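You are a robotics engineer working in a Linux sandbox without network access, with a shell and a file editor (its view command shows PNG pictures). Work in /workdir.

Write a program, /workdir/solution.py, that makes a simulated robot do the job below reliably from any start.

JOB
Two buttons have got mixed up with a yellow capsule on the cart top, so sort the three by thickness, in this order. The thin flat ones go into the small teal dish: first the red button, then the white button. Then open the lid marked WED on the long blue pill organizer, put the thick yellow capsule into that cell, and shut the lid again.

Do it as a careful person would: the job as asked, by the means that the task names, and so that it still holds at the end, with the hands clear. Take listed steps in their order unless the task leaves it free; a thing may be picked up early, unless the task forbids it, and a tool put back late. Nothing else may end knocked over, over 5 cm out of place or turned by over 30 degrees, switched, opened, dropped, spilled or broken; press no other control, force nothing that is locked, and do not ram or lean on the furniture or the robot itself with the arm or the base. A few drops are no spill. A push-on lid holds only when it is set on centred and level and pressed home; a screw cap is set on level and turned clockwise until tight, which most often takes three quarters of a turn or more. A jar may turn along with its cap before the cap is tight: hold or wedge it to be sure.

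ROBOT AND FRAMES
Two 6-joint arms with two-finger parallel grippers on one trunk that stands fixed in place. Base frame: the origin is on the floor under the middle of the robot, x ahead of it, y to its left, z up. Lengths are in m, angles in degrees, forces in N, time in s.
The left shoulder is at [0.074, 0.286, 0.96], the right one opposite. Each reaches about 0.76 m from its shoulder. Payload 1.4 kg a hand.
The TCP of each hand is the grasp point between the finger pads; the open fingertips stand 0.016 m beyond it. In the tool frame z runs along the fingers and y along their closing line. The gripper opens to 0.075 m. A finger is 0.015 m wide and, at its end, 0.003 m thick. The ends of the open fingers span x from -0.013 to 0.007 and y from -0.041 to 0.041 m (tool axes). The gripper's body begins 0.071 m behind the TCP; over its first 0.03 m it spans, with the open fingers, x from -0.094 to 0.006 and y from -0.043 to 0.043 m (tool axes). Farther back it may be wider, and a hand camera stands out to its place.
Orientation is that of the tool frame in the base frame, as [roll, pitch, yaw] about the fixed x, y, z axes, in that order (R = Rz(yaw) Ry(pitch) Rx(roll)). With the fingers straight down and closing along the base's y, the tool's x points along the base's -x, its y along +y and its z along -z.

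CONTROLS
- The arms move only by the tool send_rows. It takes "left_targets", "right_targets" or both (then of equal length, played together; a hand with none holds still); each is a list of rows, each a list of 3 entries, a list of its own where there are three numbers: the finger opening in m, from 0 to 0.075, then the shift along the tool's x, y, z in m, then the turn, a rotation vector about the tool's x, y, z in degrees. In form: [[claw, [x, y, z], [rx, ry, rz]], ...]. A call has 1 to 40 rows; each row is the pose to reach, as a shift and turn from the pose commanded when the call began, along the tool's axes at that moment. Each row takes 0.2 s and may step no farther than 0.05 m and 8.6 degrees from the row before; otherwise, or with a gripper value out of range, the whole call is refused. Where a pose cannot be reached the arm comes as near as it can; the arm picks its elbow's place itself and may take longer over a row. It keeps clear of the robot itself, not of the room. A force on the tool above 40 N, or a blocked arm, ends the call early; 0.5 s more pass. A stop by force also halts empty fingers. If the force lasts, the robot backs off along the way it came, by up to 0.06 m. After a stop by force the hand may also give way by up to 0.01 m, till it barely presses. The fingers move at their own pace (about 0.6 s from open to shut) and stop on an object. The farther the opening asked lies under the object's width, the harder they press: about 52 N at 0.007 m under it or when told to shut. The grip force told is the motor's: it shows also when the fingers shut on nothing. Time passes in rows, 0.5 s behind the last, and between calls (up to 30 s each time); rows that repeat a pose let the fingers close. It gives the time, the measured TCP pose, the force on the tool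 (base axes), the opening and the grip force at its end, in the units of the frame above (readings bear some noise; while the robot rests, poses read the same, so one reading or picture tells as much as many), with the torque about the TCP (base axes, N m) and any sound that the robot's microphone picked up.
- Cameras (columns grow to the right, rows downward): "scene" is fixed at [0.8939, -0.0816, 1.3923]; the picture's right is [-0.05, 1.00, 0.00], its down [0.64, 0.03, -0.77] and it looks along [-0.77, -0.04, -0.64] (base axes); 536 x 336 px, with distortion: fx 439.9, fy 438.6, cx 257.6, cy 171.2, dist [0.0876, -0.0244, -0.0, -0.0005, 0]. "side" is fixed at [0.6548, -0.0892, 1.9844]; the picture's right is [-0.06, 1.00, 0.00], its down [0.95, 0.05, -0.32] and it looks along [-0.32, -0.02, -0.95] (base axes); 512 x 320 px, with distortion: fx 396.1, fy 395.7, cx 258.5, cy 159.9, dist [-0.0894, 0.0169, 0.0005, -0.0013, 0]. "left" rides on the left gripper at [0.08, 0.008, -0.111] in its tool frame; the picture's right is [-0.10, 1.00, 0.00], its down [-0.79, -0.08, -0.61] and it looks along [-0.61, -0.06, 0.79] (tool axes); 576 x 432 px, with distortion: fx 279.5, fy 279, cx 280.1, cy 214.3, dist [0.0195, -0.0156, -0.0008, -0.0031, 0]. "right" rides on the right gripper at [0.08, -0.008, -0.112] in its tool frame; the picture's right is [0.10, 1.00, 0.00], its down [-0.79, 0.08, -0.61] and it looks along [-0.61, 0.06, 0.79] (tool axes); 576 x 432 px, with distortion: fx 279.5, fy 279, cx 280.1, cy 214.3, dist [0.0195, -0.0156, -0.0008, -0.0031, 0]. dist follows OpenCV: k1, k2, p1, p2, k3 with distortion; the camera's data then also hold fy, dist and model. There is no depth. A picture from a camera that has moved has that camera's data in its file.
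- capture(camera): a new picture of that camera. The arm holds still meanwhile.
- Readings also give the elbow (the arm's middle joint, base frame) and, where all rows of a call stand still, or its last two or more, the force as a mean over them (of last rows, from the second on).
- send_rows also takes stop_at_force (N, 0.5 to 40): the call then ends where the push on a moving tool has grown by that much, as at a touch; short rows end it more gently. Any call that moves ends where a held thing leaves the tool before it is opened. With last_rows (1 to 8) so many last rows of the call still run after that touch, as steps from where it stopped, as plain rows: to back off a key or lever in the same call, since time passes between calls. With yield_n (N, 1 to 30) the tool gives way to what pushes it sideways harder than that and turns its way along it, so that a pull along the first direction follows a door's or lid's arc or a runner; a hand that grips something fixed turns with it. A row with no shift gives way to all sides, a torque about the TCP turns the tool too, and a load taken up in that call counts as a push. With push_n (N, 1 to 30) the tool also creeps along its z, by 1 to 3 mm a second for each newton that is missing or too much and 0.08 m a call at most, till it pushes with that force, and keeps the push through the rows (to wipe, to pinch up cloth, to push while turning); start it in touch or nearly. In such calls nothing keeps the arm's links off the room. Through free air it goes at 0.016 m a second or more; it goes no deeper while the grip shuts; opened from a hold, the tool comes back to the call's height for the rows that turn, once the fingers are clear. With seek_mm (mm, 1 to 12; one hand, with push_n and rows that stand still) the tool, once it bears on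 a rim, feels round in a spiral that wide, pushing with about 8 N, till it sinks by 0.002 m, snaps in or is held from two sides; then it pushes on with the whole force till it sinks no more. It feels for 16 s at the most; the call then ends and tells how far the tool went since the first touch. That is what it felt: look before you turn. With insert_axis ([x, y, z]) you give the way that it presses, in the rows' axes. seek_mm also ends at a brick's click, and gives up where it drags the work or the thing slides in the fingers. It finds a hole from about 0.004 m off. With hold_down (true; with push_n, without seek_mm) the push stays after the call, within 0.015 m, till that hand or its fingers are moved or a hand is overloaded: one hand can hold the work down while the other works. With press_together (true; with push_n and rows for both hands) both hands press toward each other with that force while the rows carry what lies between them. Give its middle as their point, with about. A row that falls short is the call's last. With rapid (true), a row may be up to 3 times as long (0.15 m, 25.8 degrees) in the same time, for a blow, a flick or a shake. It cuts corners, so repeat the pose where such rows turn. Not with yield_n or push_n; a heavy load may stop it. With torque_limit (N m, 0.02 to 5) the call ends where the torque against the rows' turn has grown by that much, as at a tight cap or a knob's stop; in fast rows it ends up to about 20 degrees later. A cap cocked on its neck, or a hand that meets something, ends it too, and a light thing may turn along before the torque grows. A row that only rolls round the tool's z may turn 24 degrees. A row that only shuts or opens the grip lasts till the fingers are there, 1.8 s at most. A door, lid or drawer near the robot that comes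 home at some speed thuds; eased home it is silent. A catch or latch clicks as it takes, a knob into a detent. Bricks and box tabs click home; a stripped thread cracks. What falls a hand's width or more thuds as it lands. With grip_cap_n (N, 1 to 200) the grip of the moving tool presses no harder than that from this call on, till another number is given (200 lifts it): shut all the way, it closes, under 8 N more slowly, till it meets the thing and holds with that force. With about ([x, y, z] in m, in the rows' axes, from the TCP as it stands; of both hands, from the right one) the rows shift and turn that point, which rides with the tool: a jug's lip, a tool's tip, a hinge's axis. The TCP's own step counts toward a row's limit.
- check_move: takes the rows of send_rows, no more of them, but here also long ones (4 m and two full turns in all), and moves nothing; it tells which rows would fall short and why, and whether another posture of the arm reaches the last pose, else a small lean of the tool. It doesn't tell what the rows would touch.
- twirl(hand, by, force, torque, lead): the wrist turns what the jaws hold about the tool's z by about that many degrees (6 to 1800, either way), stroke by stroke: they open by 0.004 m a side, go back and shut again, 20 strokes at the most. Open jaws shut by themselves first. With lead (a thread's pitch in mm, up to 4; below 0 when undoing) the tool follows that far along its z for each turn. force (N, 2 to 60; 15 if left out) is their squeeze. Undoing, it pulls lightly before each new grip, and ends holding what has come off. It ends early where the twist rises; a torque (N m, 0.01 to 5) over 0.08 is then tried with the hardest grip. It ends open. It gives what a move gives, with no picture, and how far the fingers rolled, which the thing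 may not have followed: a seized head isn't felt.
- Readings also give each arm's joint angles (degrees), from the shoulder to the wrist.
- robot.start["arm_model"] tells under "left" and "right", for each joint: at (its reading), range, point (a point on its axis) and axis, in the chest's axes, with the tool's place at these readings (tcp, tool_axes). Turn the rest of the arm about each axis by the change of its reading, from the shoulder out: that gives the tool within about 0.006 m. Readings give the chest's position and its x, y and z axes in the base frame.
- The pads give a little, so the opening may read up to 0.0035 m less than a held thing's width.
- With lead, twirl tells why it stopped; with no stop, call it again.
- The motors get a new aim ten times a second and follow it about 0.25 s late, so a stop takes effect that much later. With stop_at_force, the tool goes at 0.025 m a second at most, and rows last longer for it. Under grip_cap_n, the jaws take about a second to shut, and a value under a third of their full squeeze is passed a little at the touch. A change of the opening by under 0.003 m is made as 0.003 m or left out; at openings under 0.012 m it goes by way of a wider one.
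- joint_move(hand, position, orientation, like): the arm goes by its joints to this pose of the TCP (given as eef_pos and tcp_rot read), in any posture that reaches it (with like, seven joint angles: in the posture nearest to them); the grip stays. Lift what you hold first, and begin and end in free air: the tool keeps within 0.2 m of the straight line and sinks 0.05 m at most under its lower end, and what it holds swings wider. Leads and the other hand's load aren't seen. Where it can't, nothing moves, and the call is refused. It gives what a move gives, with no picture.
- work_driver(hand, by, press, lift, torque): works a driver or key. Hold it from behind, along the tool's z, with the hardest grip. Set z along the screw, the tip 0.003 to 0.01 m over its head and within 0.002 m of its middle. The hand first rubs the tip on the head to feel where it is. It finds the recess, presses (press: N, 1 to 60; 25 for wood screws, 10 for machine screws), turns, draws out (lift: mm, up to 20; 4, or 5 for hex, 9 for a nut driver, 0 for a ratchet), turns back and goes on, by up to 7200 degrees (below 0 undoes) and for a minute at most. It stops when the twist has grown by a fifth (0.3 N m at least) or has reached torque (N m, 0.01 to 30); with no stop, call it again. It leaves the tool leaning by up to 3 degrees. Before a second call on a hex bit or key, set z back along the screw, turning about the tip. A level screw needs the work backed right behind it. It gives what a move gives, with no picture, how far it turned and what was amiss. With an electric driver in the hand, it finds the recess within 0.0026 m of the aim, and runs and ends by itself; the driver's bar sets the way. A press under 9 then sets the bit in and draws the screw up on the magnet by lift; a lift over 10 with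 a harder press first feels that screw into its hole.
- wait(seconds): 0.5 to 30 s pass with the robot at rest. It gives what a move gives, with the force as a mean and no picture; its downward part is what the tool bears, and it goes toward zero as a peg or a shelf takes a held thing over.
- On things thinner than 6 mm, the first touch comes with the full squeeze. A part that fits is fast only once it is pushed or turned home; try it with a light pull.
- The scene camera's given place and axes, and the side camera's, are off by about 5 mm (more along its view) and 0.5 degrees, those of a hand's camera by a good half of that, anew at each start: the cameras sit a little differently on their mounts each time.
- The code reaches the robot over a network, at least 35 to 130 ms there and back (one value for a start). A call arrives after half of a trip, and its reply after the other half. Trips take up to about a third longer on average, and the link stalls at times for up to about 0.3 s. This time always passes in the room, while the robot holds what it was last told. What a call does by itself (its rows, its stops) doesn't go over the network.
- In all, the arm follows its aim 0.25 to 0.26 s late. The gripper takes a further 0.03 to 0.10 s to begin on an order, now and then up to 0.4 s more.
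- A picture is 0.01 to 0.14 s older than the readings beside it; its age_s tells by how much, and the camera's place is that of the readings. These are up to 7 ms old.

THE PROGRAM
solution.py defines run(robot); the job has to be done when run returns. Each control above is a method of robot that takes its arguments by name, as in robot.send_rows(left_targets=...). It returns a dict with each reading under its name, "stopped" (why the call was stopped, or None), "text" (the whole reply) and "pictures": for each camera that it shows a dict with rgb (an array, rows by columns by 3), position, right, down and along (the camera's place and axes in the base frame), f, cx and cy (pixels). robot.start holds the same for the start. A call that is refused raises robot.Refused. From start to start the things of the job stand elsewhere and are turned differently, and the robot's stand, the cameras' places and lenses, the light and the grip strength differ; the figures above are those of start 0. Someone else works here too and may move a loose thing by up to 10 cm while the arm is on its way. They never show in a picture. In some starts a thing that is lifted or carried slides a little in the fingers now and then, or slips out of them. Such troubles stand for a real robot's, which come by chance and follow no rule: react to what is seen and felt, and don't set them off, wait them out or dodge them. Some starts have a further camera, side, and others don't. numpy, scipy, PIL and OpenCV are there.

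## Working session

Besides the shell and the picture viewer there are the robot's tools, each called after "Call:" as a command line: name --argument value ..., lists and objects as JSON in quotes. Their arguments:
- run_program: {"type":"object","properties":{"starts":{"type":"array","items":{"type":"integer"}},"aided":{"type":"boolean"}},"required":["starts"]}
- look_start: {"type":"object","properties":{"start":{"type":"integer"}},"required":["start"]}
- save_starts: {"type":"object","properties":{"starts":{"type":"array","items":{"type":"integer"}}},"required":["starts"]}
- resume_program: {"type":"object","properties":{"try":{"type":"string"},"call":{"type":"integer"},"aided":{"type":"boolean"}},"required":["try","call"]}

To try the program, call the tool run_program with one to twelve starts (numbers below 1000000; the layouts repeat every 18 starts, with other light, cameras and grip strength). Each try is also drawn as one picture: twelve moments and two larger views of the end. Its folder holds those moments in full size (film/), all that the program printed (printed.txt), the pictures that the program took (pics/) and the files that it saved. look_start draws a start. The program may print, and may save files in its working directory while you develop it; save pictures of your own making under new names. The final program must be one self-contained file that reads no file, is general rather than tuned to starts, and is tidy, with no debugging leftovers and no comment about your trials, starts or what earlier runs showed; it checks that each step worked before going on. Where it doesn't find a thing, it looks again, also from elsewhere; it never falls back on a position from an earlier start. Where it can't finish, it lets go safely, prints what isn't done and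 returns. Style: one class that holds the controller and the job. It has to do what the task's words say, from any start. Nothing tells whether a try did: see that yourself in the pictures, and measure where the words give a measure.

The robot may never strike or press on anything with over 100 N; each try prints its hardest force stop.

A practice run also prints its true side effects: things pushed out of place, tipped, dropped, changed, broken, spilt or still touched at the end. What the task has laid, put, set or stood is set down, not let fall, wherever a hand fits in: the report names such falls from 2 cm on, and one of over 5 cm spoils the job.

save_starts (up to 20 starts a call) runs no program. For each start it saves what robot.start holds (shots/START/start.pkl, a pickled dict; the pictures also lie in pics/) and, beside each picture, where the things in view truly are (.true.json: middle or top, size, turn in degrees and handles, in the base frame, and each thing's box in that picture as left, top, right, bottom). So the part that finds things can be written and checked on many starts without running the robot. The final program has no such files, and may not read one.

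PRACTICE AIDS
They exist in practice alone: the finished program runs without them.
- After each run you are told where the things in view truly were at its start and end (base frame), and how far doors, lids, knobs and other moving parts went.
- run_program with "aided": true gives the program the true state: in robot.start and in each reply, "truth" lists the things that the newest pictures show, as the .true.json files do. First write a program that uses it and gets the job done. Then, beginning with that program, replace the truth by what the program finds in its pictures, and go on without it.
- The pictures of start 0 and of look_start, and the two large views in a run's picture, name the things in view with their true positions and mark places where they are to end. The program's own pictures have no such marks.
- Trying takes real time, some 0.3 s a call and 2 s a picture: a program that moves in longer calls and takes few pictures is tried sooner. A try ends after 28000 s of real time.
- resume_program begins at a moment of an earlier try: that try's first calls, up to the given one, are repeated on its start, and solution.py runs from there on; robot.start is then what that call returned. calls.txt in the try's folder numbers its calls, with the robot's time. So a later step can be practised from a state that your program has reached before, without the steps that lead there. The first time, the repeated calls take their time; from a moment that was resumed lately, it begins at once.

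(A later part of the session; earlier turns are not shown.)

```bash
cd /workdir && cat src/b_vision.py
```

```text
    # ---- Seeing ----

    def make_view(self, camera, picture):
        """A picture with its colours sorted and its camera where it is believed to be."""
        axes = np.array([picture["right"], picture["down"], picture["along"]], float).T
        view = SimpleNamespace(
            camera=camera, rgb=picture["rgb"].astype(np.float32), focal=picture["f"],
            matrix=np.array([[picture["f"], 0, picture["cx"]],
                             [0, picture.get("fy", picture["f"]), picture["cy"]], [0, 0, 1]], float),
            dist=np.array(picture.get("dist", np.zeros(5)), float),
            read_axes=Rotation.from_matrix(axes).as_matrix(),
            pivot=np.array(picture["position"], float), tool=np.eye(3), error=self.error[camera],
            found={}, anchored=False)
        if camera in HANDS:
            arm = self.arms[camera]
            view.tool = view.read_axes @ arm.camera_axes.T
            view.pivot = view.pivot - view.tool @ arm.camera_given
        view.masks, view.scores = colours(view.rgb)
        view.clear = ~self.own_fingers(view)
        view.position, view.axes = self.camera_pose(view, self.error[camera])
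        return view

    def own_fingers(self, view):
        """A generous mask of the gripper in its own camera's picture."""
        mask = np.zeros(view.rgb.shape[:2], np.uint8)
        if view.camera not in HANDS:
            return mask > 0
        arm, gap = self.arms[view.camera], self.reading[view.camera + "_finger_gap"]
        lens = SimpleNamespace(matrix=view.matrix, dist=view.dist, position=arm.camera_place, axes=arm.camera_axes)
        parts = finger_solids(gap, FINGER[:2]) + finger_solids(gap, FINGER[1:])
        for part in parts + [box((-0.094, 0.0), (-0.06, 0.06), (-0.071, -0.09))]:
            cv2.fillConvexPoly(mask, cv2.convexHull(to_pixels(lens, part).astype(np.int32)), 1)
        margin = 5 if arm.calibrated else 21
        return cv2.dilate(mask, np.ones((margin, margin))) > 0

    def camera_pose(self, view, error):
        """The camera's pose if its readings are off by this shift (mm) and turn."""
        tilt = from_vector(error[3:])
        lever = view.tool @ self.arms[view.camera].camera_place if view.camera in HANDS else np.zeros(3)
        return view.pivot + error[:3] / 1000 + tilt @ lever, tilt @ view.read_axes

    def floor_under(self, name, place):
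        return self.top + (DISH_FLOOR if name in SMALL and self.in_dish(place) else 0.0)

    def in_dish(self, place):
        return DISH in self.things and np.hypot(*(place[:2] - self.things[DISH][:2])) < 0.042

    def solids(self, name, place, floor):
        """A thing's convex parts at a place (x, y, yaw)."""
        parts = organizer_solids(self.cell_y, self.lid_angle) if name == ORGANIZER else [SOLIDS[name]]
        spin = from_vector(place[2] * UP)
        return [part @ spin.T + [place[0], place[1], floor] for part in parts]

    def blobs(self, view, name, least_area):
        """Masks of the patches of a thing's colour that could lie within reach, largest first."""
        count, labels, stats, middles = cv2.connectedComponentsWithStats(view.masks[name].astype(np.uint8))
        spots = on_level(view, to_rays(view, middles), self.top)
        return [labels == k for k in np.argsort(-stats[:, cv2.CC_STAT_AREA])
                if k and stats[k, cv2.CC_STAT_AREA] >= least_area
                and 0.2 < spots[k, 0] < 0.8 and abs(spots[k, 1]) < 0.55]

    def fit_alone(self, view, name, seen, guess, freedom):
        """Fit one thing to what is seen of it. Its size may differ by the freedom, as if it lay
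        at another height. Gives its place, that size, the rim's misfit and the fit's cost."""
        floor = self.floor_under(name, guess)

        def errors(values):
            middle = np.array([values[0] / 1000, values[1] / 1000, floor])
            solids = [middle + (solid - middle) * (1 + values[3] / 100)
                      for solid in self.solids(name, [middle[0], middle[1], values[2]], floor)]
            return misfit(view, seen, solids, view.position, view.axes)

        def residuals(values, width):
            return np.r_[soften(np.concatenate(errors(values)), width),
                         values[3] / (100 * freedom), (values[2] - guess[2]) / 100]

        values = np.r_[guess[:2] * 1000, guess[2], 0.0]
        for width in (20.0, 1.5):
            fit = least_squares(residuals, values, args=(width,), xtol=1e-5, ftol=1e-4, max_nfev=25)
            values = fit.x
        error, along = np.abs(errors(values)[0]), np.r_[8 * turn("z", values[2])[:2, 1], 0, 0]
        slid = np.minimum(np.abs(errors(values + along)[0]), np.abs(errors(values - along)[0]))
        return SimpleNamespace(place=np.r_[values[:2] / 1000, values[2]], size=1 + values[3] / 100, seen=seen,
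                               error=error, cost=fit.cost, at_ends=((error < 1.5) & (slid > 2)).sum())

    def perimeter(self, view, name, place):
        solid = np.concatenate(self.solids(name, place, self.floor_under(name, place)))
        hull = silhouette(solid, view.position, view.axes)
        return np.linalg.norm(np.roll(hull, 1, 0) - hull, axis=1).sum() * view.focal

    def trace_organizer(self, view):
        """What is seen of the organizer, and its blue pixels as points at the height of its lids."""
        blobs = self.blobs(view, ORGANIZER, 120)
        if not blobs:
            return None, None
        spots = [on_level(view, to_rays(view, np.argwhere(b)[::5, ::-1]), self.top + 0.02)[:, :2]
                 for b in blobs]
        near = [k for k, s in enumerate(spots) if np.hypot(*(s.mean(0) - spots[0].mean(0))) < 0.25]
        core = np.any([blobs[k] for k in near], 0)
        reach = 0.025 * view.focal / np.linalg.norm(view.position - [*spots[0].mean(0), self.top])
        walls = view.masks["bluish"] & view.clear & ~view.masks[DISH] & ~view.masks[RED]
        walls &= ndimage.distance_transform_edt(~core) < reach
        mask = ndimage.binary_propagation(core, mask=core | ndimage.binary_opening(walls))
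        rim = trace(mask, view.scores[ORGANIZER], view.masks["wood"] & view.clear)[::2]
        if len(rim) < 40:
            return None, None
        return evidence(view, rim, core), np.concatenate([spots[k] for k in near])

    def find_organizer(self, view):
        """Fit the organizer from where it last was, or anew if that is clearly better."""
        seen, spots = self.trace_organizer(view)
        if not seen:
            return None
        corners = cv2.boxPoints(cv2.minAreaRect(spots.astype(np.float32)))
        side = max(corners[1] - corners[0], corners[2] - corners[1], key=np.linalg.norm)
        guess = np.r_[corners.mean(0), np.degrees(np.arctan2(side[1], side[0])) % 180 - 90]
        fit = self.fit_alone(view, ORGANIZER, seen, guess, 0.01)
        if ORGANIZER in self.things:
            unmoved = self.fit_alone(view, ORGANIZER, seen, self.things[ORGANIZER], 0.01)
            fit = unmoved if unmoved.cost < 1.1 * fit.cost + 10 else fit
        view.anchored = fit.at_ends > 8
        if not view.anchored:
            if ORGANIZER not in self.things:
                return None
            fit.place = self.things[ORGANIZER]
        return fit if np.percentile(fit.error, 60) < 4 else None

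    def find_dish(self, view):
        blobs = self.blobs(view, DISH, 150)
        if not blobs:
            return None
        rim = trace(blobs[0], view.scores[DISH], view.masks["wood"] & view.clear)[::2]
        if len(rim) < 15:
            return None
        seen = evidence(view, rim, blobs[0])
        guess = np.r_[on_level(view, seen[1], self.top + DISH_HEIGHT).mean(0)[:2], 0]
        fit = self.fit_alone(view, DISH, seen, guess, 0.02)
        share = 2 * (fit.error < 2).sum() / self.perimeter(view, DISH, fit.place)
        return fit if share > 0.3 and abs(fit.size - 1) < 0.15 else None

    def spots_that_stand_out(self, view, name, score):
        """Points on the cart top where a thing's score peaks, with the scores in and around each."""
        middle = self.things[ORGANIZER]
        xs = np.arange(middle[0] - 0.24, middle[0] + 0.22, 0.0015)
        ys = np.arange(middle[1] - 0.45, middle[1] + 0.35, 0.0015)
        points = grid(xs, ys, self.top + 0.004)
        flat = cv2.GaussianBlur(sample(view, np.maximum(score, -15), points), (0, 0), 1.2)
        span = 13 if name == CAPSULE else 23
        around = np.max([cv2.morphologyEx(flat, cv2.MORPH_OPEN, line) for line in LINES], 0)
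        allowed = view.masks[RED] if name == RED else ~(view.masks[RED] | view.masks[ORGANIZER])
        lids = cv2.morphologyEx(view.masks[ORGANIZER].astype(np.uint8), cv2.MORPH_CLOSE, np.ones((9, 9)))
        rise = cv2.GaussianBlur(flat - around, (0, 0), span / 9)
        rise *= sample(view, allowed & (lids == 0), points) > 0.5
        peaks = np.argwhere((rise == ndimage.maximum_filter(rise, span)) & (rise > 8))
        peaks = sorted(map(tuple, peaks), key=lambda p: -rise[p])[:8]
        return [(points[p], flat[p], around[p]) for p in peaks]

    def find_small(self, view, name):
        """Look for a small thing by its colour's strength, and by its share, which shadows leave alone."""
        strength = cv2.GaussianBlur(view.scores[name], (0, 0), 0.8)
        share = 180 * strength / (cv2.GaussianBlur(view.rgb.max(2), (0, 0), 0.8) + 35)
        for smooth in (strength, share) if name == CAPSULE else (share, strength):
            fits = [self.fit_small(view, name, smooth, *spot) for spot in self.spots_that_stand_out(view, name, smooth)]
            if any(fits):
                return max(filter(None, fits), key=lambda fit: fit.merit)
        return None

    def fit_small(self, view, name, smooth, point, inside, outside):
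        """The fit to a spot's outline, if that has the colour, size and shape of a small thing."""
        column, row = np.round(to_pixels(view, point)).astype(int)
        radius = 0.0125 * view.focal / ((point - view.position) @ view.axes[:, 2])
        window = np.zeros(smooth.shape, np.uint8)
        cv2.circle(window, (int(column), int(row)), int(2.2 * radius + 3), 1, -1)
        mask = ndimage.binary_fill_holes((smooth > (inside + outside) / 2) & (window > 0))
        labels = cv2.connectedComponents(mask.astype(np.uint8), connectivity=4)[1]
        label = ndimage.map_coordinates(labels, [[row], [column]], order=0)[0]
        mask = labels == label
        if not label or not self.has_colour(name, view.rgb[mask].mean(0)):
            return None
        rim = trace(mask, view.scores[name], view.masks["wood"] | view.masks[DISH], np.clip(radius / 7, 1.5, 2.5))
        if len(rim) < 10:
            return None
        spots = on_level(view, to_rays(view, np.argwhere(mask)[:, ::-1]), point[2])[:, :2]
        lengthwise = np.linalg.eigh(np.cov(spots.T))[1][:, 1]
        guess = np.r_[spots.mean(0), np.degrees(np.arctan2(lengthwise[1], lengthwise[0]))]
        fit = self.fit_alone(view, name, evidence(view, rim, mask), guess, 0.03)
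        good = fit.error < 0.6 + radius / 40
        share = min(1.0, 1.1 * good.sum() / self.perimeter(view, name, fit.place))
        fit.merit = (inside - outside) * share * good.mean()
        view.debug.append((name, fit.place, fit.size, share, good.mean(), inside - outside))
        return fit if share > 0.42 and good.mean() > 0.6 and abs(fit.size - 1) < 0.15 else None

    @staticmethod
    def has_colour(name, rgb):
        red, green, blue = rgb
        if name == WHITE:
            return rgb.min() > 0.62 * rgb.max() and rgb.min() > 40
        if name == CAPSULE:
            return 0.52 * red < green < 1.05 * red and blue < 0.62 * green
        return green < 0.55 * red

    def adjust(self, view, found, doubt):
        """Fit the camera's error and the found things' places together to their outlines.
        A thing far from where it was last seen counts as moved."""
        floors = [self.floor_under(name, fit.place) for name, fit in found.items()]
        scale = np.array([1000, 1000, 1])
        before = self.error[view.camera]

        def residuals(values, width):
            position, axes = self.camera_pose(view, values[:6])
            parts = [(values[:6] - before) / np.repeat(doubt, 3)]
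            for (name, fit), floor, place in zip(found.items(), floors, values[6:].reshape(-1, 3)):
                error = misfit(view, fit.seen, self.solids(name, place / scale, floor), position, axes)
                trust = {ORGANIZER: 15, CAPSULE: 1.5}.get(name, 4)
                parts.append(soften(np.concatenate(error), width) * trust / np.sqrt(len(error[0])))
                shift = place - self.things.get(name, fit.place) * scale
                parts.append(soften(shift[:2] / 3, 2 * width) * (name in self.things))
                if name == ORGANIZER:
                    parts.append([soften(shift[2], 1.5), 0.0 if view.anchored else 10 * shift[1]])
                else:
                    parts.append([(place[2] - fit.place[2]) / 100])
            return np.concatenate(parts)

        values = np.r_[view.error, np.concatenate([fit.place * scale for fit in found.values()])]
        for width in (4.0, 0.8):
            values = least_squares(residuals, values, args=(width,), xtol=1e-5, ftol=1e-4, max_nfev=20).x
        view.error = values[:6]
        view.position, view.axes = self.camera_pose(view, view.error)
        for fit, place in zip(found.values(), values[6:].reshape(-1, 3)):
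            fit.place = place / scale

    def measure(self, view, names):
        """Update the camera's error and the places of the big things and these small ones."""
        view.debug = []
        doubt = (3.0, 1.0) if view.camera in self.aligned else (10.0, 4.0)
        if view.camera not in HANDS:
            doubt = (4.0, 0.4)
        found = {ORGANIZER: self.find_organizer(view), DISH: self.find_dish(view)}
        found = {name: fit for name, fit in found.items() if fit}
        if found:
            self.adjust(view, found, doubt)
        if ORGANIZER in found:
            self.things.setdefault(ORGANIZER, found[ORGANIZER].place)
            self.aligned.add(view.camera)
        if ORGANIZER in self.things:
            found.update({name: fit for name in names if (fit := self.find_small(view, name))})
        if found:
            self.adjust(view, found, doubt)
        self.error[view.camera], view.found = view.error, found
        self.things.update({name: fit.place for name, fit in found.items()})
        if ORGANIZER in found:
            self.measure_room(view)
        return view

    def measure_lid(self, view):
        """Take the lid's angle from the organizer's outline. A lid that is just ajar looks shut."""
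        def cost(angle):
            self.lid_angle = angle
            solids = self.solids(ORGANIZER, self.things[ORGANIZER], self.top)
            error = np.concatenate(misfit(view, view.found[ORGANIZER].seen, solids, view.position, view.axes))
            return (soften(error, 2.0) ** 2).sum() + 30 * (angle > 0)

        self.lid_angle = min([0, *range(30, 113, 2)], key=cost)

    def cell_is_filled(self, view):
        """Whether a patch of the capsule's colour shows in the open cell."""
        points = grid(np.arange(-0.024, 0.024, 0.001), self.cell_y + np.arange(-0.015, 0.0151, 0.001), 0.012)
        red, green, blue = np.moveaxis(sample(view, view.rgb, self.on_organizer(points)), -1, 0)
        view.yellow = ((red + green) / 2 > 1.3 * blue + 4).sum()
        return ORGANIZER in view.found and view.yellow > 60

    def measure_room(self, view):
        """Note how far to the left the cart top is seen to be bare. Mirrored wood looks darker."""
        x, y, _ = self.things[ORGANIZER]
        ys = y + np.arange(0, 0.43, 0.003)
        wood = sample(view, view.masks["wood"] * view.rgb[..., 0], grid(x + np.arange(0, 0.14, 0.005), ys, self.top))
        bare = (wood > 0.72 * np.percentile(wood[:, ys < y + BODY[1]], 85)).mean(0) > 0.2
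        self.free_to = max(self.free_to, ys[np.argmin(np.r_[(bare | (ys < y + BODY[1] + 0.01))[:-1], False])])

    def measure_top(self, view):
        """Take the cart top's height from how long the organizer looks."""
        fit = self.find_organizer(view)
        if fit:
            size = self.fit_alone(view, ORGANIZER, fit.seen, fit.place, 1.0).size
            self.top = view.position[2] - (view.position[2] - self.top) / size

    def calibrate_camera(self, view):
        """Find the hand camera's true place on the hand from the open fingertips' outlines."""
        arm = self.arms[view.camera]
        tips = finger_solids(arm.gap, FINGER[:2])
        red, _, blue = np.moveaxis(view.rgb, -1, 0)
        lit = 2 * red - blue
        tool = SimpleNamespace(matrix=view.matrix, dist=view.dist, position=arm.camera_place, axes=arm.camera_axes)
        outlines = []
        for tip in tips:
            end, root = to_pixels(tool, [tip[:4].mean(0), tip[4:].mean(0)])
            window = np.zeros(lit.shape, np.uint8)
            cv2.circle(window, tuple(int(v) for v in end), 55, 1, -1)
            smooth = cv2.GaussianBlur(lit, (0, 0), 0.8)
            level = np.percentile(smooth[window > 0], [4, 60])
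            mask = (smooth < level @ [0.6, 0.4]) & ~view.masks[ORGANIZER] & ~view.masks[DISH] & (window > 0)
            labels = cv2.connectedComponents(cv2.morphologyEx(mask.astype(np.uint8), cv2.MORPH_OPEN, np.ones((2, 2))))[1]
            under = labels[int(root[1]), int(root[0]) - 12:int(root[0]) + 13]
            if not under.any():
                return
            mask = mask & ndimage.binary_dilation(labels == np.bincount(under[under > 0]).argmax())
            rim = trace(mask, -lit, view.masks["wood"] & (smooth > level.mean()))
            rim = rim[np.linalg.norm(rim - end, axis=1) < 45]
            if len(rim) < 40:
                return
            outlines.append(rim[rim[:, 1] < rim[:, 1].min() + 28])
        rays = [to_rays(view, rim) for rim in outlines]

        def errors(shift):
            return [outline_error(r, [tip], arm.camera_given + shift / 1000, arm.camera_axes) * view.focal
                    for r, tip in zip(rays, tips)]

        shift = np.zeros(3)
        for width in (8.0, 0.8):
            shift = least_squares(lambda s: np.r_[soften(np.concatenate(errors(s)), width), s / 5], shift).x
        view.tipdebug = (shift, [(len(e), (np.abs(e) < 1).mean()) for e in errors(shift)], rays)
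        if all((np.abs(e) < 1).sum() > 42 for e in errors(shift)) and np.abs(shift).max() < 12:
            arm.camera_place, arm.calibrated = arm.camera_given + shift / 1000, True
```

```bash
cd /workdir && cat src/c_motion.py src/d_plan.py
```

```text
    # ---- Moving ----

    def forward(self, hand, angles):
        """The tool's pose as it would be read at these joint angles, and its Jacobian."""
        arm = self.arms[hand]
        spin, shift, points, axes = np.eye(3), np.zeros(3), [], []
        for point, axis, change in zip(arm.points, arm.axes, angles - arm.angles):
            points.append(spin @ point + shift)
            axes.append(spin @ axis)
            step = from_vector(axis * change)
            shift, spin = shift + spin @ (point - step @ point), spin @ step
        position = spin @ arm.tcp + shift
        return position, spin @ arm.tool, np.c_[np.cross(axes, position - np.array(points)), axes].T

    def inverse(self, hand, pose, angles):
        """Joint angles within the limits that come nearest to a pose, its position first."""
        low, high = (self.arms[hand].limits + [1.5, -1.5]).T
        weight = np.repeat([1.0, 0.1], 3)
        for _ in range(40):
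            position, tool, jacobian = self.forward(hand, angles)
            miss = weight * np.r_[pose[0] - position, cv2.Rodrigues(pose[1] @ tool.T)[0].ravel()]
            jacobian = weight[:, None] * jacobian
            for _ in range(2):
                step = np.degrees(np.linalg.solve(jacobian.T @ jacobian + 1e-5 * np.eye(6), jacobian.T @ miss))
                jacobian = jacobian * ~((angles <= low) & (step < 0) | (angles >= high) & (step > 0))
            angles = np.clip(angles + step / max(1.0, np.abs(step).max() / 15), low, high)
            if np.abs(step).max() < 0.005:
                break
        return angles

    def joint_angles(self, hand):
        angles = np.array(self.reading[hand + "_joint angles"])[self.arms[hand].joints]
        return self.inverse(hand, self.read_pose(hand), angles)

    def pose(self, hand):
        """Where the tool truly is, as far as the pictures have told."""
        position, tool = self.read_pose(hand)
        return position + self.error[hand][:3] / 1000, from_vector(self.error[hand][3:]) @ tool

    def as_read(self, hand, pose):
        return pose[0] - self.error[hand][:3] / 1000, from_vector(-self.error[hand][3:]) @ pose[1]

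    def send(self, hand, aims, **options):
        """Command a hand through these poses. Tells whether it went all the way."""
        arm = self.arms[hand]
        for first in range(0, len(aims), 40):
            batch, (position, tool) = aims[first:first + 40], arm.aim
            rows = [[arm.gap, (tool.T @ (p - position)).tolist(), to_vector(tool.T @ r).tolist()] for p, r in batch]
            reply = self.robot.send_rows(**{hand + "_targets": rows}, **options)
            self.reading.update(reply)
            self.clicked |= "click" in str(reply.get("heard"))
            if reply["stopped"] or "out of reach" in reply["text"]:
                for halted in HANDS if reply["stopped"] else [hand]:
                    self.arms[halted].aim = self.read_pose(halted)
                return False
            arm.aim = batch[-1]
        return True

    def glide(self, hand, poses, speed=0.1, touching=False):
        """Move along straight lines through true poses. Each joint is led by as much as it
        trails in its direction, which is learnt anew from every move through free air."""
        arm = self.arms[hand]
        here, way = self.read_pose(hand), [self.joint_angles(hand)]
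        for goal in (self.as_read(hand, pose) for pose in poses):
            for pose in between(here, goal, 0.2 * speed, 6.0):
                angles = self.inverse(hand, pose, way[-1])
                way += list(np.linspace(way[-1], angles, int(np.abs(angles - way[-1])[:4].max() / 4) + 2)[1:])
            here = goal
        aims = [arm.aim]
        for before, angles in zip(way, way[1:]):
            arm.rising = np.where(np.abs(angles - before) > 0.1, angles > before, arm.rising)
            led = np.clip(angles + np.choose(arm.rising, arm.lead), *(arm.limits + [0.5, -0.5]).T)
            aims += between(aims[-1], self.forward(hand, led)[:2], 0.045, 8.0)
        last = aims.pop()
        aims += [between(aims[-1], last, 1.0, 360.0, 4)[2]] + [last] * 4
        if not self.send(hand, aims[1:]):
            return False
        if not touching:
            lead = np.clip(led - self.joint_angles(hand), -1.6, 1.6)
            arm.lead[arm.rising, np.arange(6)] = lead
            arm.lead[1 - arm.rising, np.arange(6)] = np.where(
                arm.rising, np.minimum(arm.lead[0], lead), np.maximum(arm.lead[1], lead))
        return True

    def settle(self, hand, pose, within=0.0008, speed=0.05):
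        """Bring the tool onto a true pose in free air."""
        for _ in range(4):
            if not self.glide(hand, [pose], speed):
                return False
            if np.linalg.norm(self.pose(hand)[0] - pose[0]) < within:
                return True
        return np.linalg.norm(self.pose(hand)[0] - pose[0]) < within + 0.003

    def grip(self, hand, gap, force=20.0):
        arm = self.arms[hand]
        arm.gap = gap
        self.send(hand, [arm.aim] * 3, grip_cap_n=force)

    def look(self, camera, names=SMALL):
        view = self.make_view(camera, self.robot.capture(camera=camera)["pictures"][camera])
        if camera in HANDS and not self.arms[camera].calibrated:
            self.calibrate_camera(view)
            view.position, view.axes = self.camera_pose(view, view.error)
        return self.measure(view, names)

    def tip(self, hand, tip=TIP):
        position, tool = self.pose(hand)
        return position + tool @ tip

    def on_organizer(self, point):
        """Points of the organizer's frame in the room."""
        x, y, yaw = self.things[ORGANIZER]
        return point @ turn("z", yaw).T + [x, y, self.top]

    def in_organizer(self, point):
        return (point - self.on_organizer(np.zeros(3))) @ turn("z", self.things[ORGANIZER][2])

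    def bear(self, hand, force, briefly=False):
        """Press on what the tool touches, by leading each soft joint as this force needs.
        A long lead is taken back within the call, or the arm would count as blocked."""
        arm = self.arms[hand]
        angles = self.joint_angles(hand)
        torque = self.forward(hand, angles)[2][:3].T @ force
        lead = np.choose(torque > 0, arm.lead) * np.tanh(np.abs(torque) / 0.2) + torque / JOINT_STIFFNESS
        if not briefly:
            lead /= max(np.abs(lead).max() / MOST_LEAD, 1.0)
        pose = self.forward(hand, np.clip(angles + lead, *(arm.limits + [0.5, -0.5]).T))[:2]
        aims = between(arm.aim, pose, 0.004, 2.0) + [pose]
        return self.send(hand, aims + briefly * ([pose] + between(pose, arm.aim, 0.01, 4.0)))

    # ---- Planning ----

    def reach(self, hand, pose):
        """Joint angles for a true pose, and the degrees that they have to spare (below 0: out of reach)."""
        arm, (position, tool) = self.arms[hand], self.as_read(hand, pose)
        angles = self.inverse(hand, (position, tool), np.r_[arm.angles[:-1], 0.0])
        reached = self.forward(hand, angles)
        miss = 1000 * np.linalg.norm(reached[0] - position) + np.linalg.norm(to_vector(reached[1] @ tool.T))
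        return angles, min(np.abs(angles[:, None] - arm.limits).min(), angles[ELBOW] - LEAST_BEND) - miss

    def clearance(self, pose, gap, ignored):
        """How far a hand keeps from the things, and its body from the cart top."""
        points = hand_points(gap) @ pose[1].T + pose[0]
        room = [points[hand_points(gap)[:, 2] < -0.03, 2] - self.top]
        for name, place in self.things.items():
            if name in ignored:
                continue
            local = (points - [*place[:2], self.floor_under(name, place)]) @ from_vector(place[2] * UP)
            if name == ORGANIZER:
                on_lid = (local - [HINGE_X, self.cell_y, HINGE_Z]) @ turn("y", self.lid_angle)
                room.append(box_distance(local, [HINGE_X - LID_LENGTH, -BODY[1], -1], [*BODY[:2], LID_TOP]))
                room.append(box_distance(on_lid, [-LID_LENGTH, -LID_WIDTH / 2, 0], [0, LID_WIDTH / 2, 0]))
            elif name == DISH:
                upright = np.c_[np.hypot(local[:, 0], local[:, 1]), local[:, 2]]
                room.append(box_distance(upright, [DISH_FOOT + 0.006, -1], [DISH_RADIUS, DISH_HEIGHT]))
            else:
                room.append(box_distance(local, np.r_[SOLIDS[name].min(0)[:2], -1], SOLIDS[name].max(0)))
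        return min(distances.min() for distances in room)

    def crowding(self, pose, gap):
        """How far a hand comes into the zone around whatever stands on the left of the cart top."""
        if ORGANIZER not in self.things:
            return 0.0
        points = hand_points(gap) @ pose[1].T + pose[0]
        outside = np.c_[self.things[ORGANIZER][0] - 0.1 - points[:, 0], self.free_to - points[:, 1]]
        return max(0.055 - box_distance(outside, -np.inf, 0.0).min(), 0.0)

    def choose(self, hand, options, ignored=(), spare=8.0):
        """The option whose pose the hand reaches with the most room and at the least cost."""
        for option in options:
            option.room = self.clearance(option.pose, option.gap, ignored)
            option.merit = 1000 * min(option.room, 0.012) - 250 * self.crowding(option.pose, option.gap) - option.cost
        best = None
        for option in sorted(options, key=lambda o: -o.merit):
            if option.room < -0.002 or best and option.merit <= best.merit:
                continue
            left_over = self.reach(hand, option.pose)[1]
            option.merit -= max(spare - left_over, 0)
            option.left_over = left_over
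            if left_over > 2 and (not best or option.merit > best.merit):
                best = option
        return best

    def travel(self, hand, goal, height=0.05, ignored=()):
        """Go up, across and down to a true pose, by the lowest way that keeps clear."""
        start, first, last = self.pose(hand), self.joint_angles(hand), self.reach(hand, goal)[0]
        tilt, gap = from_vector(self.error[hand][3:]), self.arms[hand].gap
        shares = np.linspace(0, 1, 13)
        spins = [tilt @ self.forward(hand, first + share * (last - first))[1] for share in shares]
        tips = [pose[0] + pose[1] @ TIP for pose in (start, goal)]
        best, best_merit = None, -np.inf
        for rise, pull in product((0, 0.02, 0.05, 0.08), (0, 0.04, 0.08)):
            way = tips[0] + np.outer(shares, tips[1] - tips[0]) - np.outer(np.sin(np.pi * shares), [pull, 0, 0])
            way[:, 2] = np.maximum(way[:, 2], self.top + height + rise)
            poses = [tip_pose(*pair) for pair in zip(way, spins)]
            rooms = [min(self.clearance(p, gap, ignored), 0.012) - 0.25 * self.crowding(p, gap) for p in poses]
            merit = sum(rooms) - 0.1 * rise - 0.15 * pull
            if merit > best_merit:
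                best, best_merit = poses, merit
        return self.glide(hand, best + [goal], 0.12)

    def plan_grasp(self, hand, name):
        """A pose with the fingertips on the cart top on either side of a small thing."""
        x, y, yaw = self.things[name]
        point = np.array([x, y, self.floor_under(name, self.things[name])])
        headings = [(heading, 0) for heading in range(-150, 151, 15)]
        if name == CAPSULE:
            headings = [((yaw + skew + flip + 180) % 360 - 180, skew)
                        for skew in (0, -12, 12, -24, 24, -36, 36) for flip in (0, 180)]
        gaps = (0.034, 0.024) if name == CAPSULE else (0.046, 0.036)
        return self.choose(hand, [
            SimpleNamespace(name=name, hand=hand, gap=gap, heading=heading, lean=lean,
                            pose=tip_pose(point, hand_axes(heading, lean)),
                            cost=0.15 * abs(lean - 12) + 0.02 * abs(heading) + 0.006 * skew ** 2 + 2 * (gap < gaps[0]))
            for (heading, skew), lean, gap in product(headings, (-6, 3, 12, 20, 28, 36), gaps)], ignored=[name])

    def plan_dish(self, grasp):
        """A pose with the fingertips on the dish's floor, beside what lies there already."""
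        middle = np.r_[self.things[DISH][:2], self.top + DISH_FLOOR]
        options = []
        for heading, lean, ahead in product(range(-60, 91, 15), (3, 12, 20, 28, 36, 44), (-0.015, 0.015)):
            point = middle + turn("z", heading) @ [ahead, 0, 0]
            overlap = sum(max(0.029 - np.hypot(*(place - point)[:2]), 0)
                          for name, place in self.things.items() if name in SMALL)
            options.append(SimpleNamespace(
                gap=0.034, heading=heading, pose=tip_pose(point, hand_axes(heading, lean)),
                cost=0.15 * abs(lean - grasp.lean) + 0.02 * abs(heading - grasp.heading) + 1000 * overlap))
        return self.choose(grasp.hand, options, spare=22)

    def plan_aside(self, grasp):
        """A free place before the organizer that both hands reach, and where the lid's catch stays in reach."""
        heading, options = self.things[ORGANIZER][2], []
        for y, lean in product((-0.12, -0.09, -0.065, 0.045, 0.07), (12, 20, 28, 36)):
            point = self.on_organizer([-0.068, self.cell_y + y, 0])
            options.append(SimpleNamespace(
                gap=grasp.gap, heading=heading, pose=tip_pose(point, hand_axes(heading, lean)),
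                cost=0.15 * abs(lean - grasp.lean) + 100 * max(abs(point[1]) - 0.1, 0) + 10 * abs(y)))
        return self.choose(grasp.hand, options, ignored=[grasp.name])

    def plan_at_cell(self, hand, point, gap, poses, ignored=(ORGANIZER,), spare=8.0, tip=TIP):
        """Tool axes for work at a point reckoned from the cell, out of (heading, lean, roll, cost)."""
        options = [SimpleNamespace(gap=gap, axes=hand_axes(*pose[:3]), cost=pose[3]) for pose in poses]
        for option in options:
            option.pose = self.at_cell(point, option, tip)
        return self.choose(hand, options, ignored, spare)

    def plan_cell(self, grasp):
        """The hand leans far enough to keep its sloping fingers off the open lid."""
        return self.plan_at_cell(grasp.hand, [0, 0, 0.013], 0.01,
                                 [(0, lean, 0, 0.3 * lean) for lean in range(22, 39, 2)], (ORGANIZER, CAPSULE), 15)
```

```bash
cd /workdir && cat src/e_job.py
```

```text
    # ---- Looking about ----

    def park(self, hand):
        if not self.arms[hand].parked:
            side = SIDE[hand]
            self.travel(hand, tip_pose(np.array([0.26, side * 0.28, self.top + 0.15]), hand_axes(-side * 15, 14)), 0.12)
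            self.arms[hand].parked = True

    def use(self, hand):
        """Let one hand work, with the other out of its way and its own camera calibrated."""
        self.park(HANDS[hand == "left"])
        self.hand, self.arms[hand].parked = hand, False
        for ahead in (0.01, 0.03, -0.09):
            if not self.arms[hand].calibrated and ORGANIZER in self.things:
                if hand not in self.aligned:
                    self.look_down(self.on_organizer([-0.05, 0, 0]))
                self.grip(hand, OPEN)
                self.look_down(self.on_organizer([ahead, -0.06 * (hand == "right"), 0]), 0.07, 25)

    def look_down(self, spot, height=0.12, lean=10):
        """Look at the cart top from over a spot, as nearly as the working hand may go there."""
        hand = self.hand
        y = min(spot[1], 0.11 if hand == "right" else max(self.free_to - 0.12, 0.0))
        point = np.array([max(spot[0] - 0.02, 0.33), max(y, -0.11) if hand == "left" else y, self.top + height])
        view = self.choose(hand, [
            SimpleNamespace(gap=self.arms[hand].gap, pose=tip_pose(point, hand_axes(heading, lean + more)),
                            cost=0.3 * more + 0.1 * abs(heading))
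            for heading, more in product((0, -20 * SIDE[hand]), range(0, 41, 5))], spare=5)
        if view:
            self.travel(hand, view.pose, 0.07)
        return self.look(hand)

    def search(self, name):
        """Look for a thing where it last was, then all over the cart top."""
        middle = self.things.get(ORGANIZER, [0.47, 0.0])[:2]
        spots = [self.things[name]] if name in self.things else []
        spots += [np.add(middle, step) for step in
                  ((-0.06, -0.1), (-0.06, 0.07), (0.05, -0.12), (-0.09, -0.22), (0.06, 0.04), (-0.12, -0.02))]
        if not any(name in self.look_down(spot).found for spot in spots):
            raise RuntimeError(f"the {name} is nowhere to be seen")

    def survey(self):
        pictures = self.robot.start["pictures"]
        for _ in range(2):
            self.measure_top(self.make_view("scene", pictures["scene"]))
        self.measure(self.make_view("scene", pictures["scene"]), ())
        self.use("right")
        for name in (ORGANIZER, DISH):
            if name not in self.things:
                self.search(name)

    # ---- Picking and placing ----

    def holds(self, name):
        low, high = (0.004, 0.022) if name == CAPSULE else (0.015, 0.029)
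        return low < self.reading[self.hand + "_finger_gap"] < high and self.reading[self.hand + "_grasp_force"] > 3

    def touch_down(self, pose):
        """Lower the fingertips till they bear lightly on what lies under this pose."""
        depth, height = 0.003, np.inf
        for _ in range(3):
            self.glide(self.hand, [shifted(pose, -depth * UP)], 0.03, touching=True)
            before, height = height, self.pose(self.hand)[0][2] - pose[0][2] - 0.005 * abs(pose[1][2, 0])
            if height < 0.001 or before - height < 0.0005:
                return
            depth += height

    def pick_up(self, name, plan_goal):
        """One attempt to take a small thing, if possible with a hand that also reaches its goal.
        Gives the grasp if the thing is held."""
        self.search(name)
        grasps = [grasp for hand in HANDS if (grasp := self.plan_grasp(hand, name))]
        if not grasps:
            raise RuntimeError(f"the {name} can't be reached")
        planned = self.things[name].copy()
        grasp = max(grasps, key=lambda g: g.merit + 3 * (g.hand == self.hand) + 15 * bool(plan_goal(g))
                    - 150 * max(-SIDE[g.hand] * planned[1] - 0.12, 0))
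        hand = grasp.hand
        self.use(hand)

        def over(height):
            place = self.things[name]
            return tip_pose(np.r_[place[:2], self.floor_under(name, place) + height], grasp.pose[1])

        self.grip(hand, grasp.gap)
        self.travel(hand, over(0.045))
        for height in (0.02, 0.01):
            found = self.look(hand, SMALL if height > 0.01 else [name]).found
            turned = abs((self.things[name][2] - planned[2] + 90) % 180 - 90) * (name == CAPSULE)
            if name not in found or np.hypot(*(self.things[name] - planned)[:2]) > 0.012 or turned > 20:
                return None
            self.settle(hand, over(height), 0.003 if height > 0.01 else 0.001)
        self.touch_down(over(0.0))
        self.grip(hand, 0.0, 10.0 if name == CAPSULE else 25.0)
        if self.holds(name):
            self.glide(hand, [tip_pose(self.tip(hand) * [1, 1, 0] + (self.top + CARRY) * UP, grasp.pose[1])], 0.05)
        if self.holds(name):
            del self.things[name]
            return grasp
        self.release(grasp.gap)
        return None

    def release(self, gap):
        self.grip(self.hand, gap)
        self.glide(self.hand, [shifted(self.pose(self.hand), 0.04 * UP)], 0.05)

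    def carry(self, name, *poses):
        """Take the held thing low over the cart top through these poses. Tells whether it is still held."""
        for pose in poses:
            if self.holds(name):
                self.travel(self.hand, pose, CARRY)
        return self.holds(name)

    def set_down(self, name, goal):
        self.settle(self.hand, shifted(goal.pose, 0.012 * UP), 0.002)
        self.touch_down(goal.pose)
        self.things[name] = np.r_[self.tip(self.hand)[:2], goal.heading]
        self.release(goal.gap)

    def set_aside(self, name, grasp):
        goal = self.plan_aside(grasp)
        if not goal:
            raise RuntimeError(f"there is no room for the {name}")
        if self.carry(name, shifted(goal.pose, CARRY * UP)):
            self.set_down(name, goal)

    def move(self, name, plan_goal, put, arrived):
        """Take a small thing to its goal till it is seen there. A hand that doesn't reach
        the goal leaves the thing for the other hand."""
        for _ in range(8):
            grasp = self.pick_up(name, plan_goal)
            if grasp:
                (put if plan_goal(grasp) else self.set_aside)(name, grasp)
                if arrived(name):
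                    return
        raise RuntimeError(f"the {name} couldn't be moved")

    # ---- The buttons ----

    def put_in_dish(self, name, grasp):
        """Set the held button down in the dish, going round the organizer's end."""
        x, y, _ = self.in_organizer(self.tip(self.hand))
        if y > -BODY[1]:
            self.carry(name, tip_pose(self.on_organizer([x, -BODY[1] - 0.025, CARRY]), grasp.pose[1]))
        for _ in range(5):
            goal, planned = self.plan_dish(grasp), self.things[DISH].copy()
            if not goal:
                return self.set_aside(name, grasp)
            if not self.carry(name, shifted(goal.pose, (CARRY - DISH_FLOOR) * UP)):
                return
            if DISH not in self.look(self.hand, [other for other in (RED, WHITE) if other != name]).found:
                self.look("scene", ())
                continue
            shift = (self.things[DISH] - planned) * [1, 1, 0]
            if np.linalg.norm(shift) < 0.012:
                goal.pose = shifted(goal.pose, shift)
                return self.set_down(name, goal)
        self.set_aside(name, grasp)

    def seen_in_dish(self, name):
        self.search(name)
        return self.in_dish(self.things[name])

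    def sort_button(self, name):
        self.move(name, self.plan_dish, self.put_in_dish, self.seen_in_dish)

    # ---- The lid ----

    def at_cell(self, point, plan, tip=TIP):
        """The planned way to hold the tool, with its tip at a point reckoned from the cell."""
        return tip_pose(self.on_organizer(np.add(point, [0, self.cell_y, 0])),
                        turn("z", self.things[ORGANIZER][2]) @ plan.axes, tip)

    def look_at_lid(self):
        """Look at the organizer from above, and take the lid's angle from its outline."""
        for ahead in (0.0, -0.04, 0.03):
            view = self.look_down(self.on_organizer([ahead, self.cell_y, 0]))
            if ORGANIZER in view.found and view.anchored:
                self.measure_lid(view)
                return view
            self.look("scene", ())
        raise RuntimeError("the organizer is nowhere to be seen")

    def hold_organizer(self):
        """Bear on a shut lid with the right hand, for the organizer is light and loose."""
        point = [-0.012, -0.078, LID_TOP]
        plan = self.plan_at_cell("right", point, 0.0, [
            (heading, lean, 0, 0.1 * abs(heading - 75) + 0.3 * abs(lean - 34))
            for heading, lean in product(range(55, 96, 5), (26, 30, 34, 38))], spare=12)
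        if not plan:
            raise RuntimeError("the organizer can't be held")
        self.arms["right"].parked = False
        self.grip("right", 0.0)
        planned = self.things[ORGANIZER]
        self.travel("right", self.at_cell(point + 0.035 * UP, plan), 0.07)
        if not self.organizer_stays(planned):
            return False
        self.settle("right", self.at_cell(point + 0.012 * UP, plan), 0.002)
        self.glide("right", [self.at_cell(point + 0.003 * UP, plan)], 0.02, touching=True)
        return self.bear("right", -8 * UP) and self.bear("right", -16 * UP) and self.organizer_stays(planned)

    def organizer_stays(self, place):
        found = self.look("left", ()).found
        return ORGANIZER in found and np.all(np.abs(self.things[ORGANIZER] - place) < [0.01, 0.01, 5])

    def undo_catch(self, plan, offset):
        """With the jaws slanting, one finger gets under the lid's lip and the other onto the next
        lid, which is thus kept shut. Squeezing lifts the lip till the catch gives."""
        y = offset - 0.024
        self.settle("left", self.at_cell([-0.055, y, 0.035], plan), 0.003)
        self.settle("left", self.at_cell([-0.046, y, 0.025], plan), 0.001)
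        self.glide("left", [self.at_cell([-0.0245, y, 0.025], plan)], 0.02, touching=True)
        self.grip("left", 0.0, 4.0)
        self.grip("left", 0.0, 10.0)
        latched = self.reading["left_finger_gap"]
        for force in (16.0, 22.0, 28.0, 36.0, 45.0):
            self.grip("left", 0.0, force)
            if self.reading["left_finger_gap"] < latched - 0.001 - 0.00006 * force:
                break
        self.grip("left", plan.gap, 200.0)

    def swing_lid(self, plan):
        """Raise the lid on the lower finger. A finger that stays behind tells that the catch still holds."""
        finger = TIP + [0, plan.gap / 2, 0]
        under = self.at_cell([-0.030, -0.005, 0.017], plan, finger)
        arc = [self.at_cell(lid_point(0.053, angle) - [0, 0.004, 0], plan, finger) for angle in range(10, 107, 16)]
        self.glide("left", [under], 0.03, touching=True)
        self.glide("left", arc[:2], 0.03, touching=True)
        if arc[1][0][2] - self.pose("left")[0][2] < 0.008:
            self.glide("left", arc[2:], 0.04, touching=True)
            self.lid_angle = 104.0
        else:
            self.glide("left", [under, shifted(under, turn("z", self.things[ORGANIZER][2]) @ [-0.03, 0, 0.008])], 0.03, True)
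        self.glide("left", [self.at_cell([-0.065, 0, 0.09], plan, finger)], 0.05)

    def plan_catch(self):
        plan = self.plan_at_cell("left", [-0.0245, -0.024, 0.025], 0.026, [
            (heading, lean, -69, abs(heading + 3) + abs(lean - 65))
            for heading, lean in product((-13, -8, -3, 2, 7), (59, 62, 65))], (ORGANIZER, CAPSULE))
        if not plan:
            raise RuntimeError("the lid can't be reached")
        return plan

    def lid_is_free(self, name):
        """Whether a thing is seen to lie out of the way of the hand that undoes the catch."""
        self.search(name)
        plan = self.plan_catch()
        others = [other for other in self.things if other != name]
        return min(self.clearance(self.at_cell([x, -0.024, 0.025], plan), plan.gap, others)
                   for x in (-0.046, -0.0245)) > 0.008

    def open_lid(self):
        self.use("left")
        if not self.lid_is_free(CAPSULE):
            self.move(CAPSULE, self.plan_aside, self.set_aside, self.lid_is_free)
            self.use("left")
        self.look_at_lid()
        for offset in (0.0, 0.002, -0.002, 0.004, -0.004):
            plan = self.plan_catch()
            self.grip("left", plan.gap, 200.0)
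            self.travel("left", self.at_cell([-0.075, -0.055, 0.065], plan), 0.06)
            if self.hold_organizer():
                self.undo_catch(plan, offset)
                self.swing_lid(plan)
            self.bear("right", -3 * UP)
            self.glide("right", [shifted(self.pose("right"), 0.05 * UP)], 0.05)
            self.use("left")
            self.look_at_lid()
            if self.lid_angle > 90:
                return
            if self.lid_angle > 0:
                self.lower_lid()
                self.look_at_lid()
        raise RuntimeError("the lid doesn't open")

    def lower_lid(self):
        """Push the lid down from behind with shut fingers, and leave them resting on it."""
        hand, behind = self.hand, np.array([0.07, 0.0, 0.066])
        plan = self.plan_at_cell(hand, behind, 0.0, [(0, lean, 0, 0.3 * abs(lean - 18)) for lean in range(10, 51, 2)],
                                 spare=15, tip=HEEL)
        if not plan:
            raise RuntimeError("the open lid can't be reached")
        self.grip(hand, 0.0, 200.0)
        self.travel(hand, self.at_cell(behind + 0.045 * UP, plan, HEEL), 0.11)
        self.look(hand, ())
        self.settle(hand, self.at_cell(behind + 0.03 * UP, plan, HEEL), 0.004)
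        way = [behind] + [lid_point(0.043, angle) + 0.003 * UP for angle in (90, 70, 50, 30, 14)]
        self.glide(hand, [self.at_cell(point, plan, HEEL) for point in way], 0.04, touching=True)
        self.settle(hand, self.at_cell([-0.017, 0, 0.04], plan, HEEL), 0.002)
        self.glide(hand, [self.at_cell([-0.017, 0, 0.028], plan, HEEL)], 0.02, touching=True)
        self.lid_angle = 0.0

    def shut_lid(self):
        """Press the lid home, over the organizer's base so as not to tip it, till the catch clicks."""
        for _ in range(3):
            self.look_at_lid()
            self.clicked = False
            self.lower_lid()
            way = turn("z", self.things[ORGANIZER][2]) @ [0.12, 0, -1]
            for force in (5, 9, 13, 17, 21, 26, 31, 36):
                if not self.clicked:
                    self.bear(self.hand, force * way, briefly=force > 20)
            self.bear(self.hand, 3 * way)
            self.glide(self.hand, [shifted(self.pose(self.hand), 0.05 * UP)], 0.04)
            if self.clicked:
                return
        raise RuntimeError("the lid doesn't click shut")

    # ---- The capsule ----

    def put_in_cell(self, name, grasp):
        """Bring the held capsule over the cell from the front and let it go inside."""
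        hand, plan = self.hand, self.plan_cell(grasp)
        if not self.carry(name, self.at_cell([-0.065, 0, CARRY], plan)):
            return
        for point, within in (([-0.002, 0, CARRY], 0.002), ([-0.002, 0, 0.033], 0.0008)):
            self.look(hand, ())
            self.settle(hand, self.at_cell(point, plan), within)
        if self.holds(name):
            self.glide(hand, [self.at_cell([-0.002, 0, 0.013], plan)], 0.02, touching=True)
            self.release(max(self.reading[hand + "_finger_gap"] + 0.005, 0.014))

    def seen_in_cell(self, name):
        return self.cell_is_filled(self.look_down(self.on_organizer([0.04, self.cell_y, 0]), 0.11))

    def fill_cell(self):
        self.move(CAPSULE, self.plan_cell, self.put_in_cell, self.seen_in_cell)

    # ---- The job ----

    def work(self):
        steps = [("find the things", self.survey),
                 ("put the red button into the dish", lambda: self.sort_button(RED)),
                 ("put the white button into the dish", lambda: self.sort_button(WHITE)),
                 ("open the WED lid", self.open_lid),
                 ("put the capsule into the WED cell", self.fill_cell),
                 ("shut the WED lid", self.shut_lid)]
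        try:
            while steps:
                steps[0][1]()
                del steps[0]
        except (RuntimeError, self.robot.Refused) as trouble:
            print(f"Stopped, as {trouble}. Not done: {', '.join(words for words, _ in steps)}.")
        for hand in HANDS:
            self.park(hand)
```

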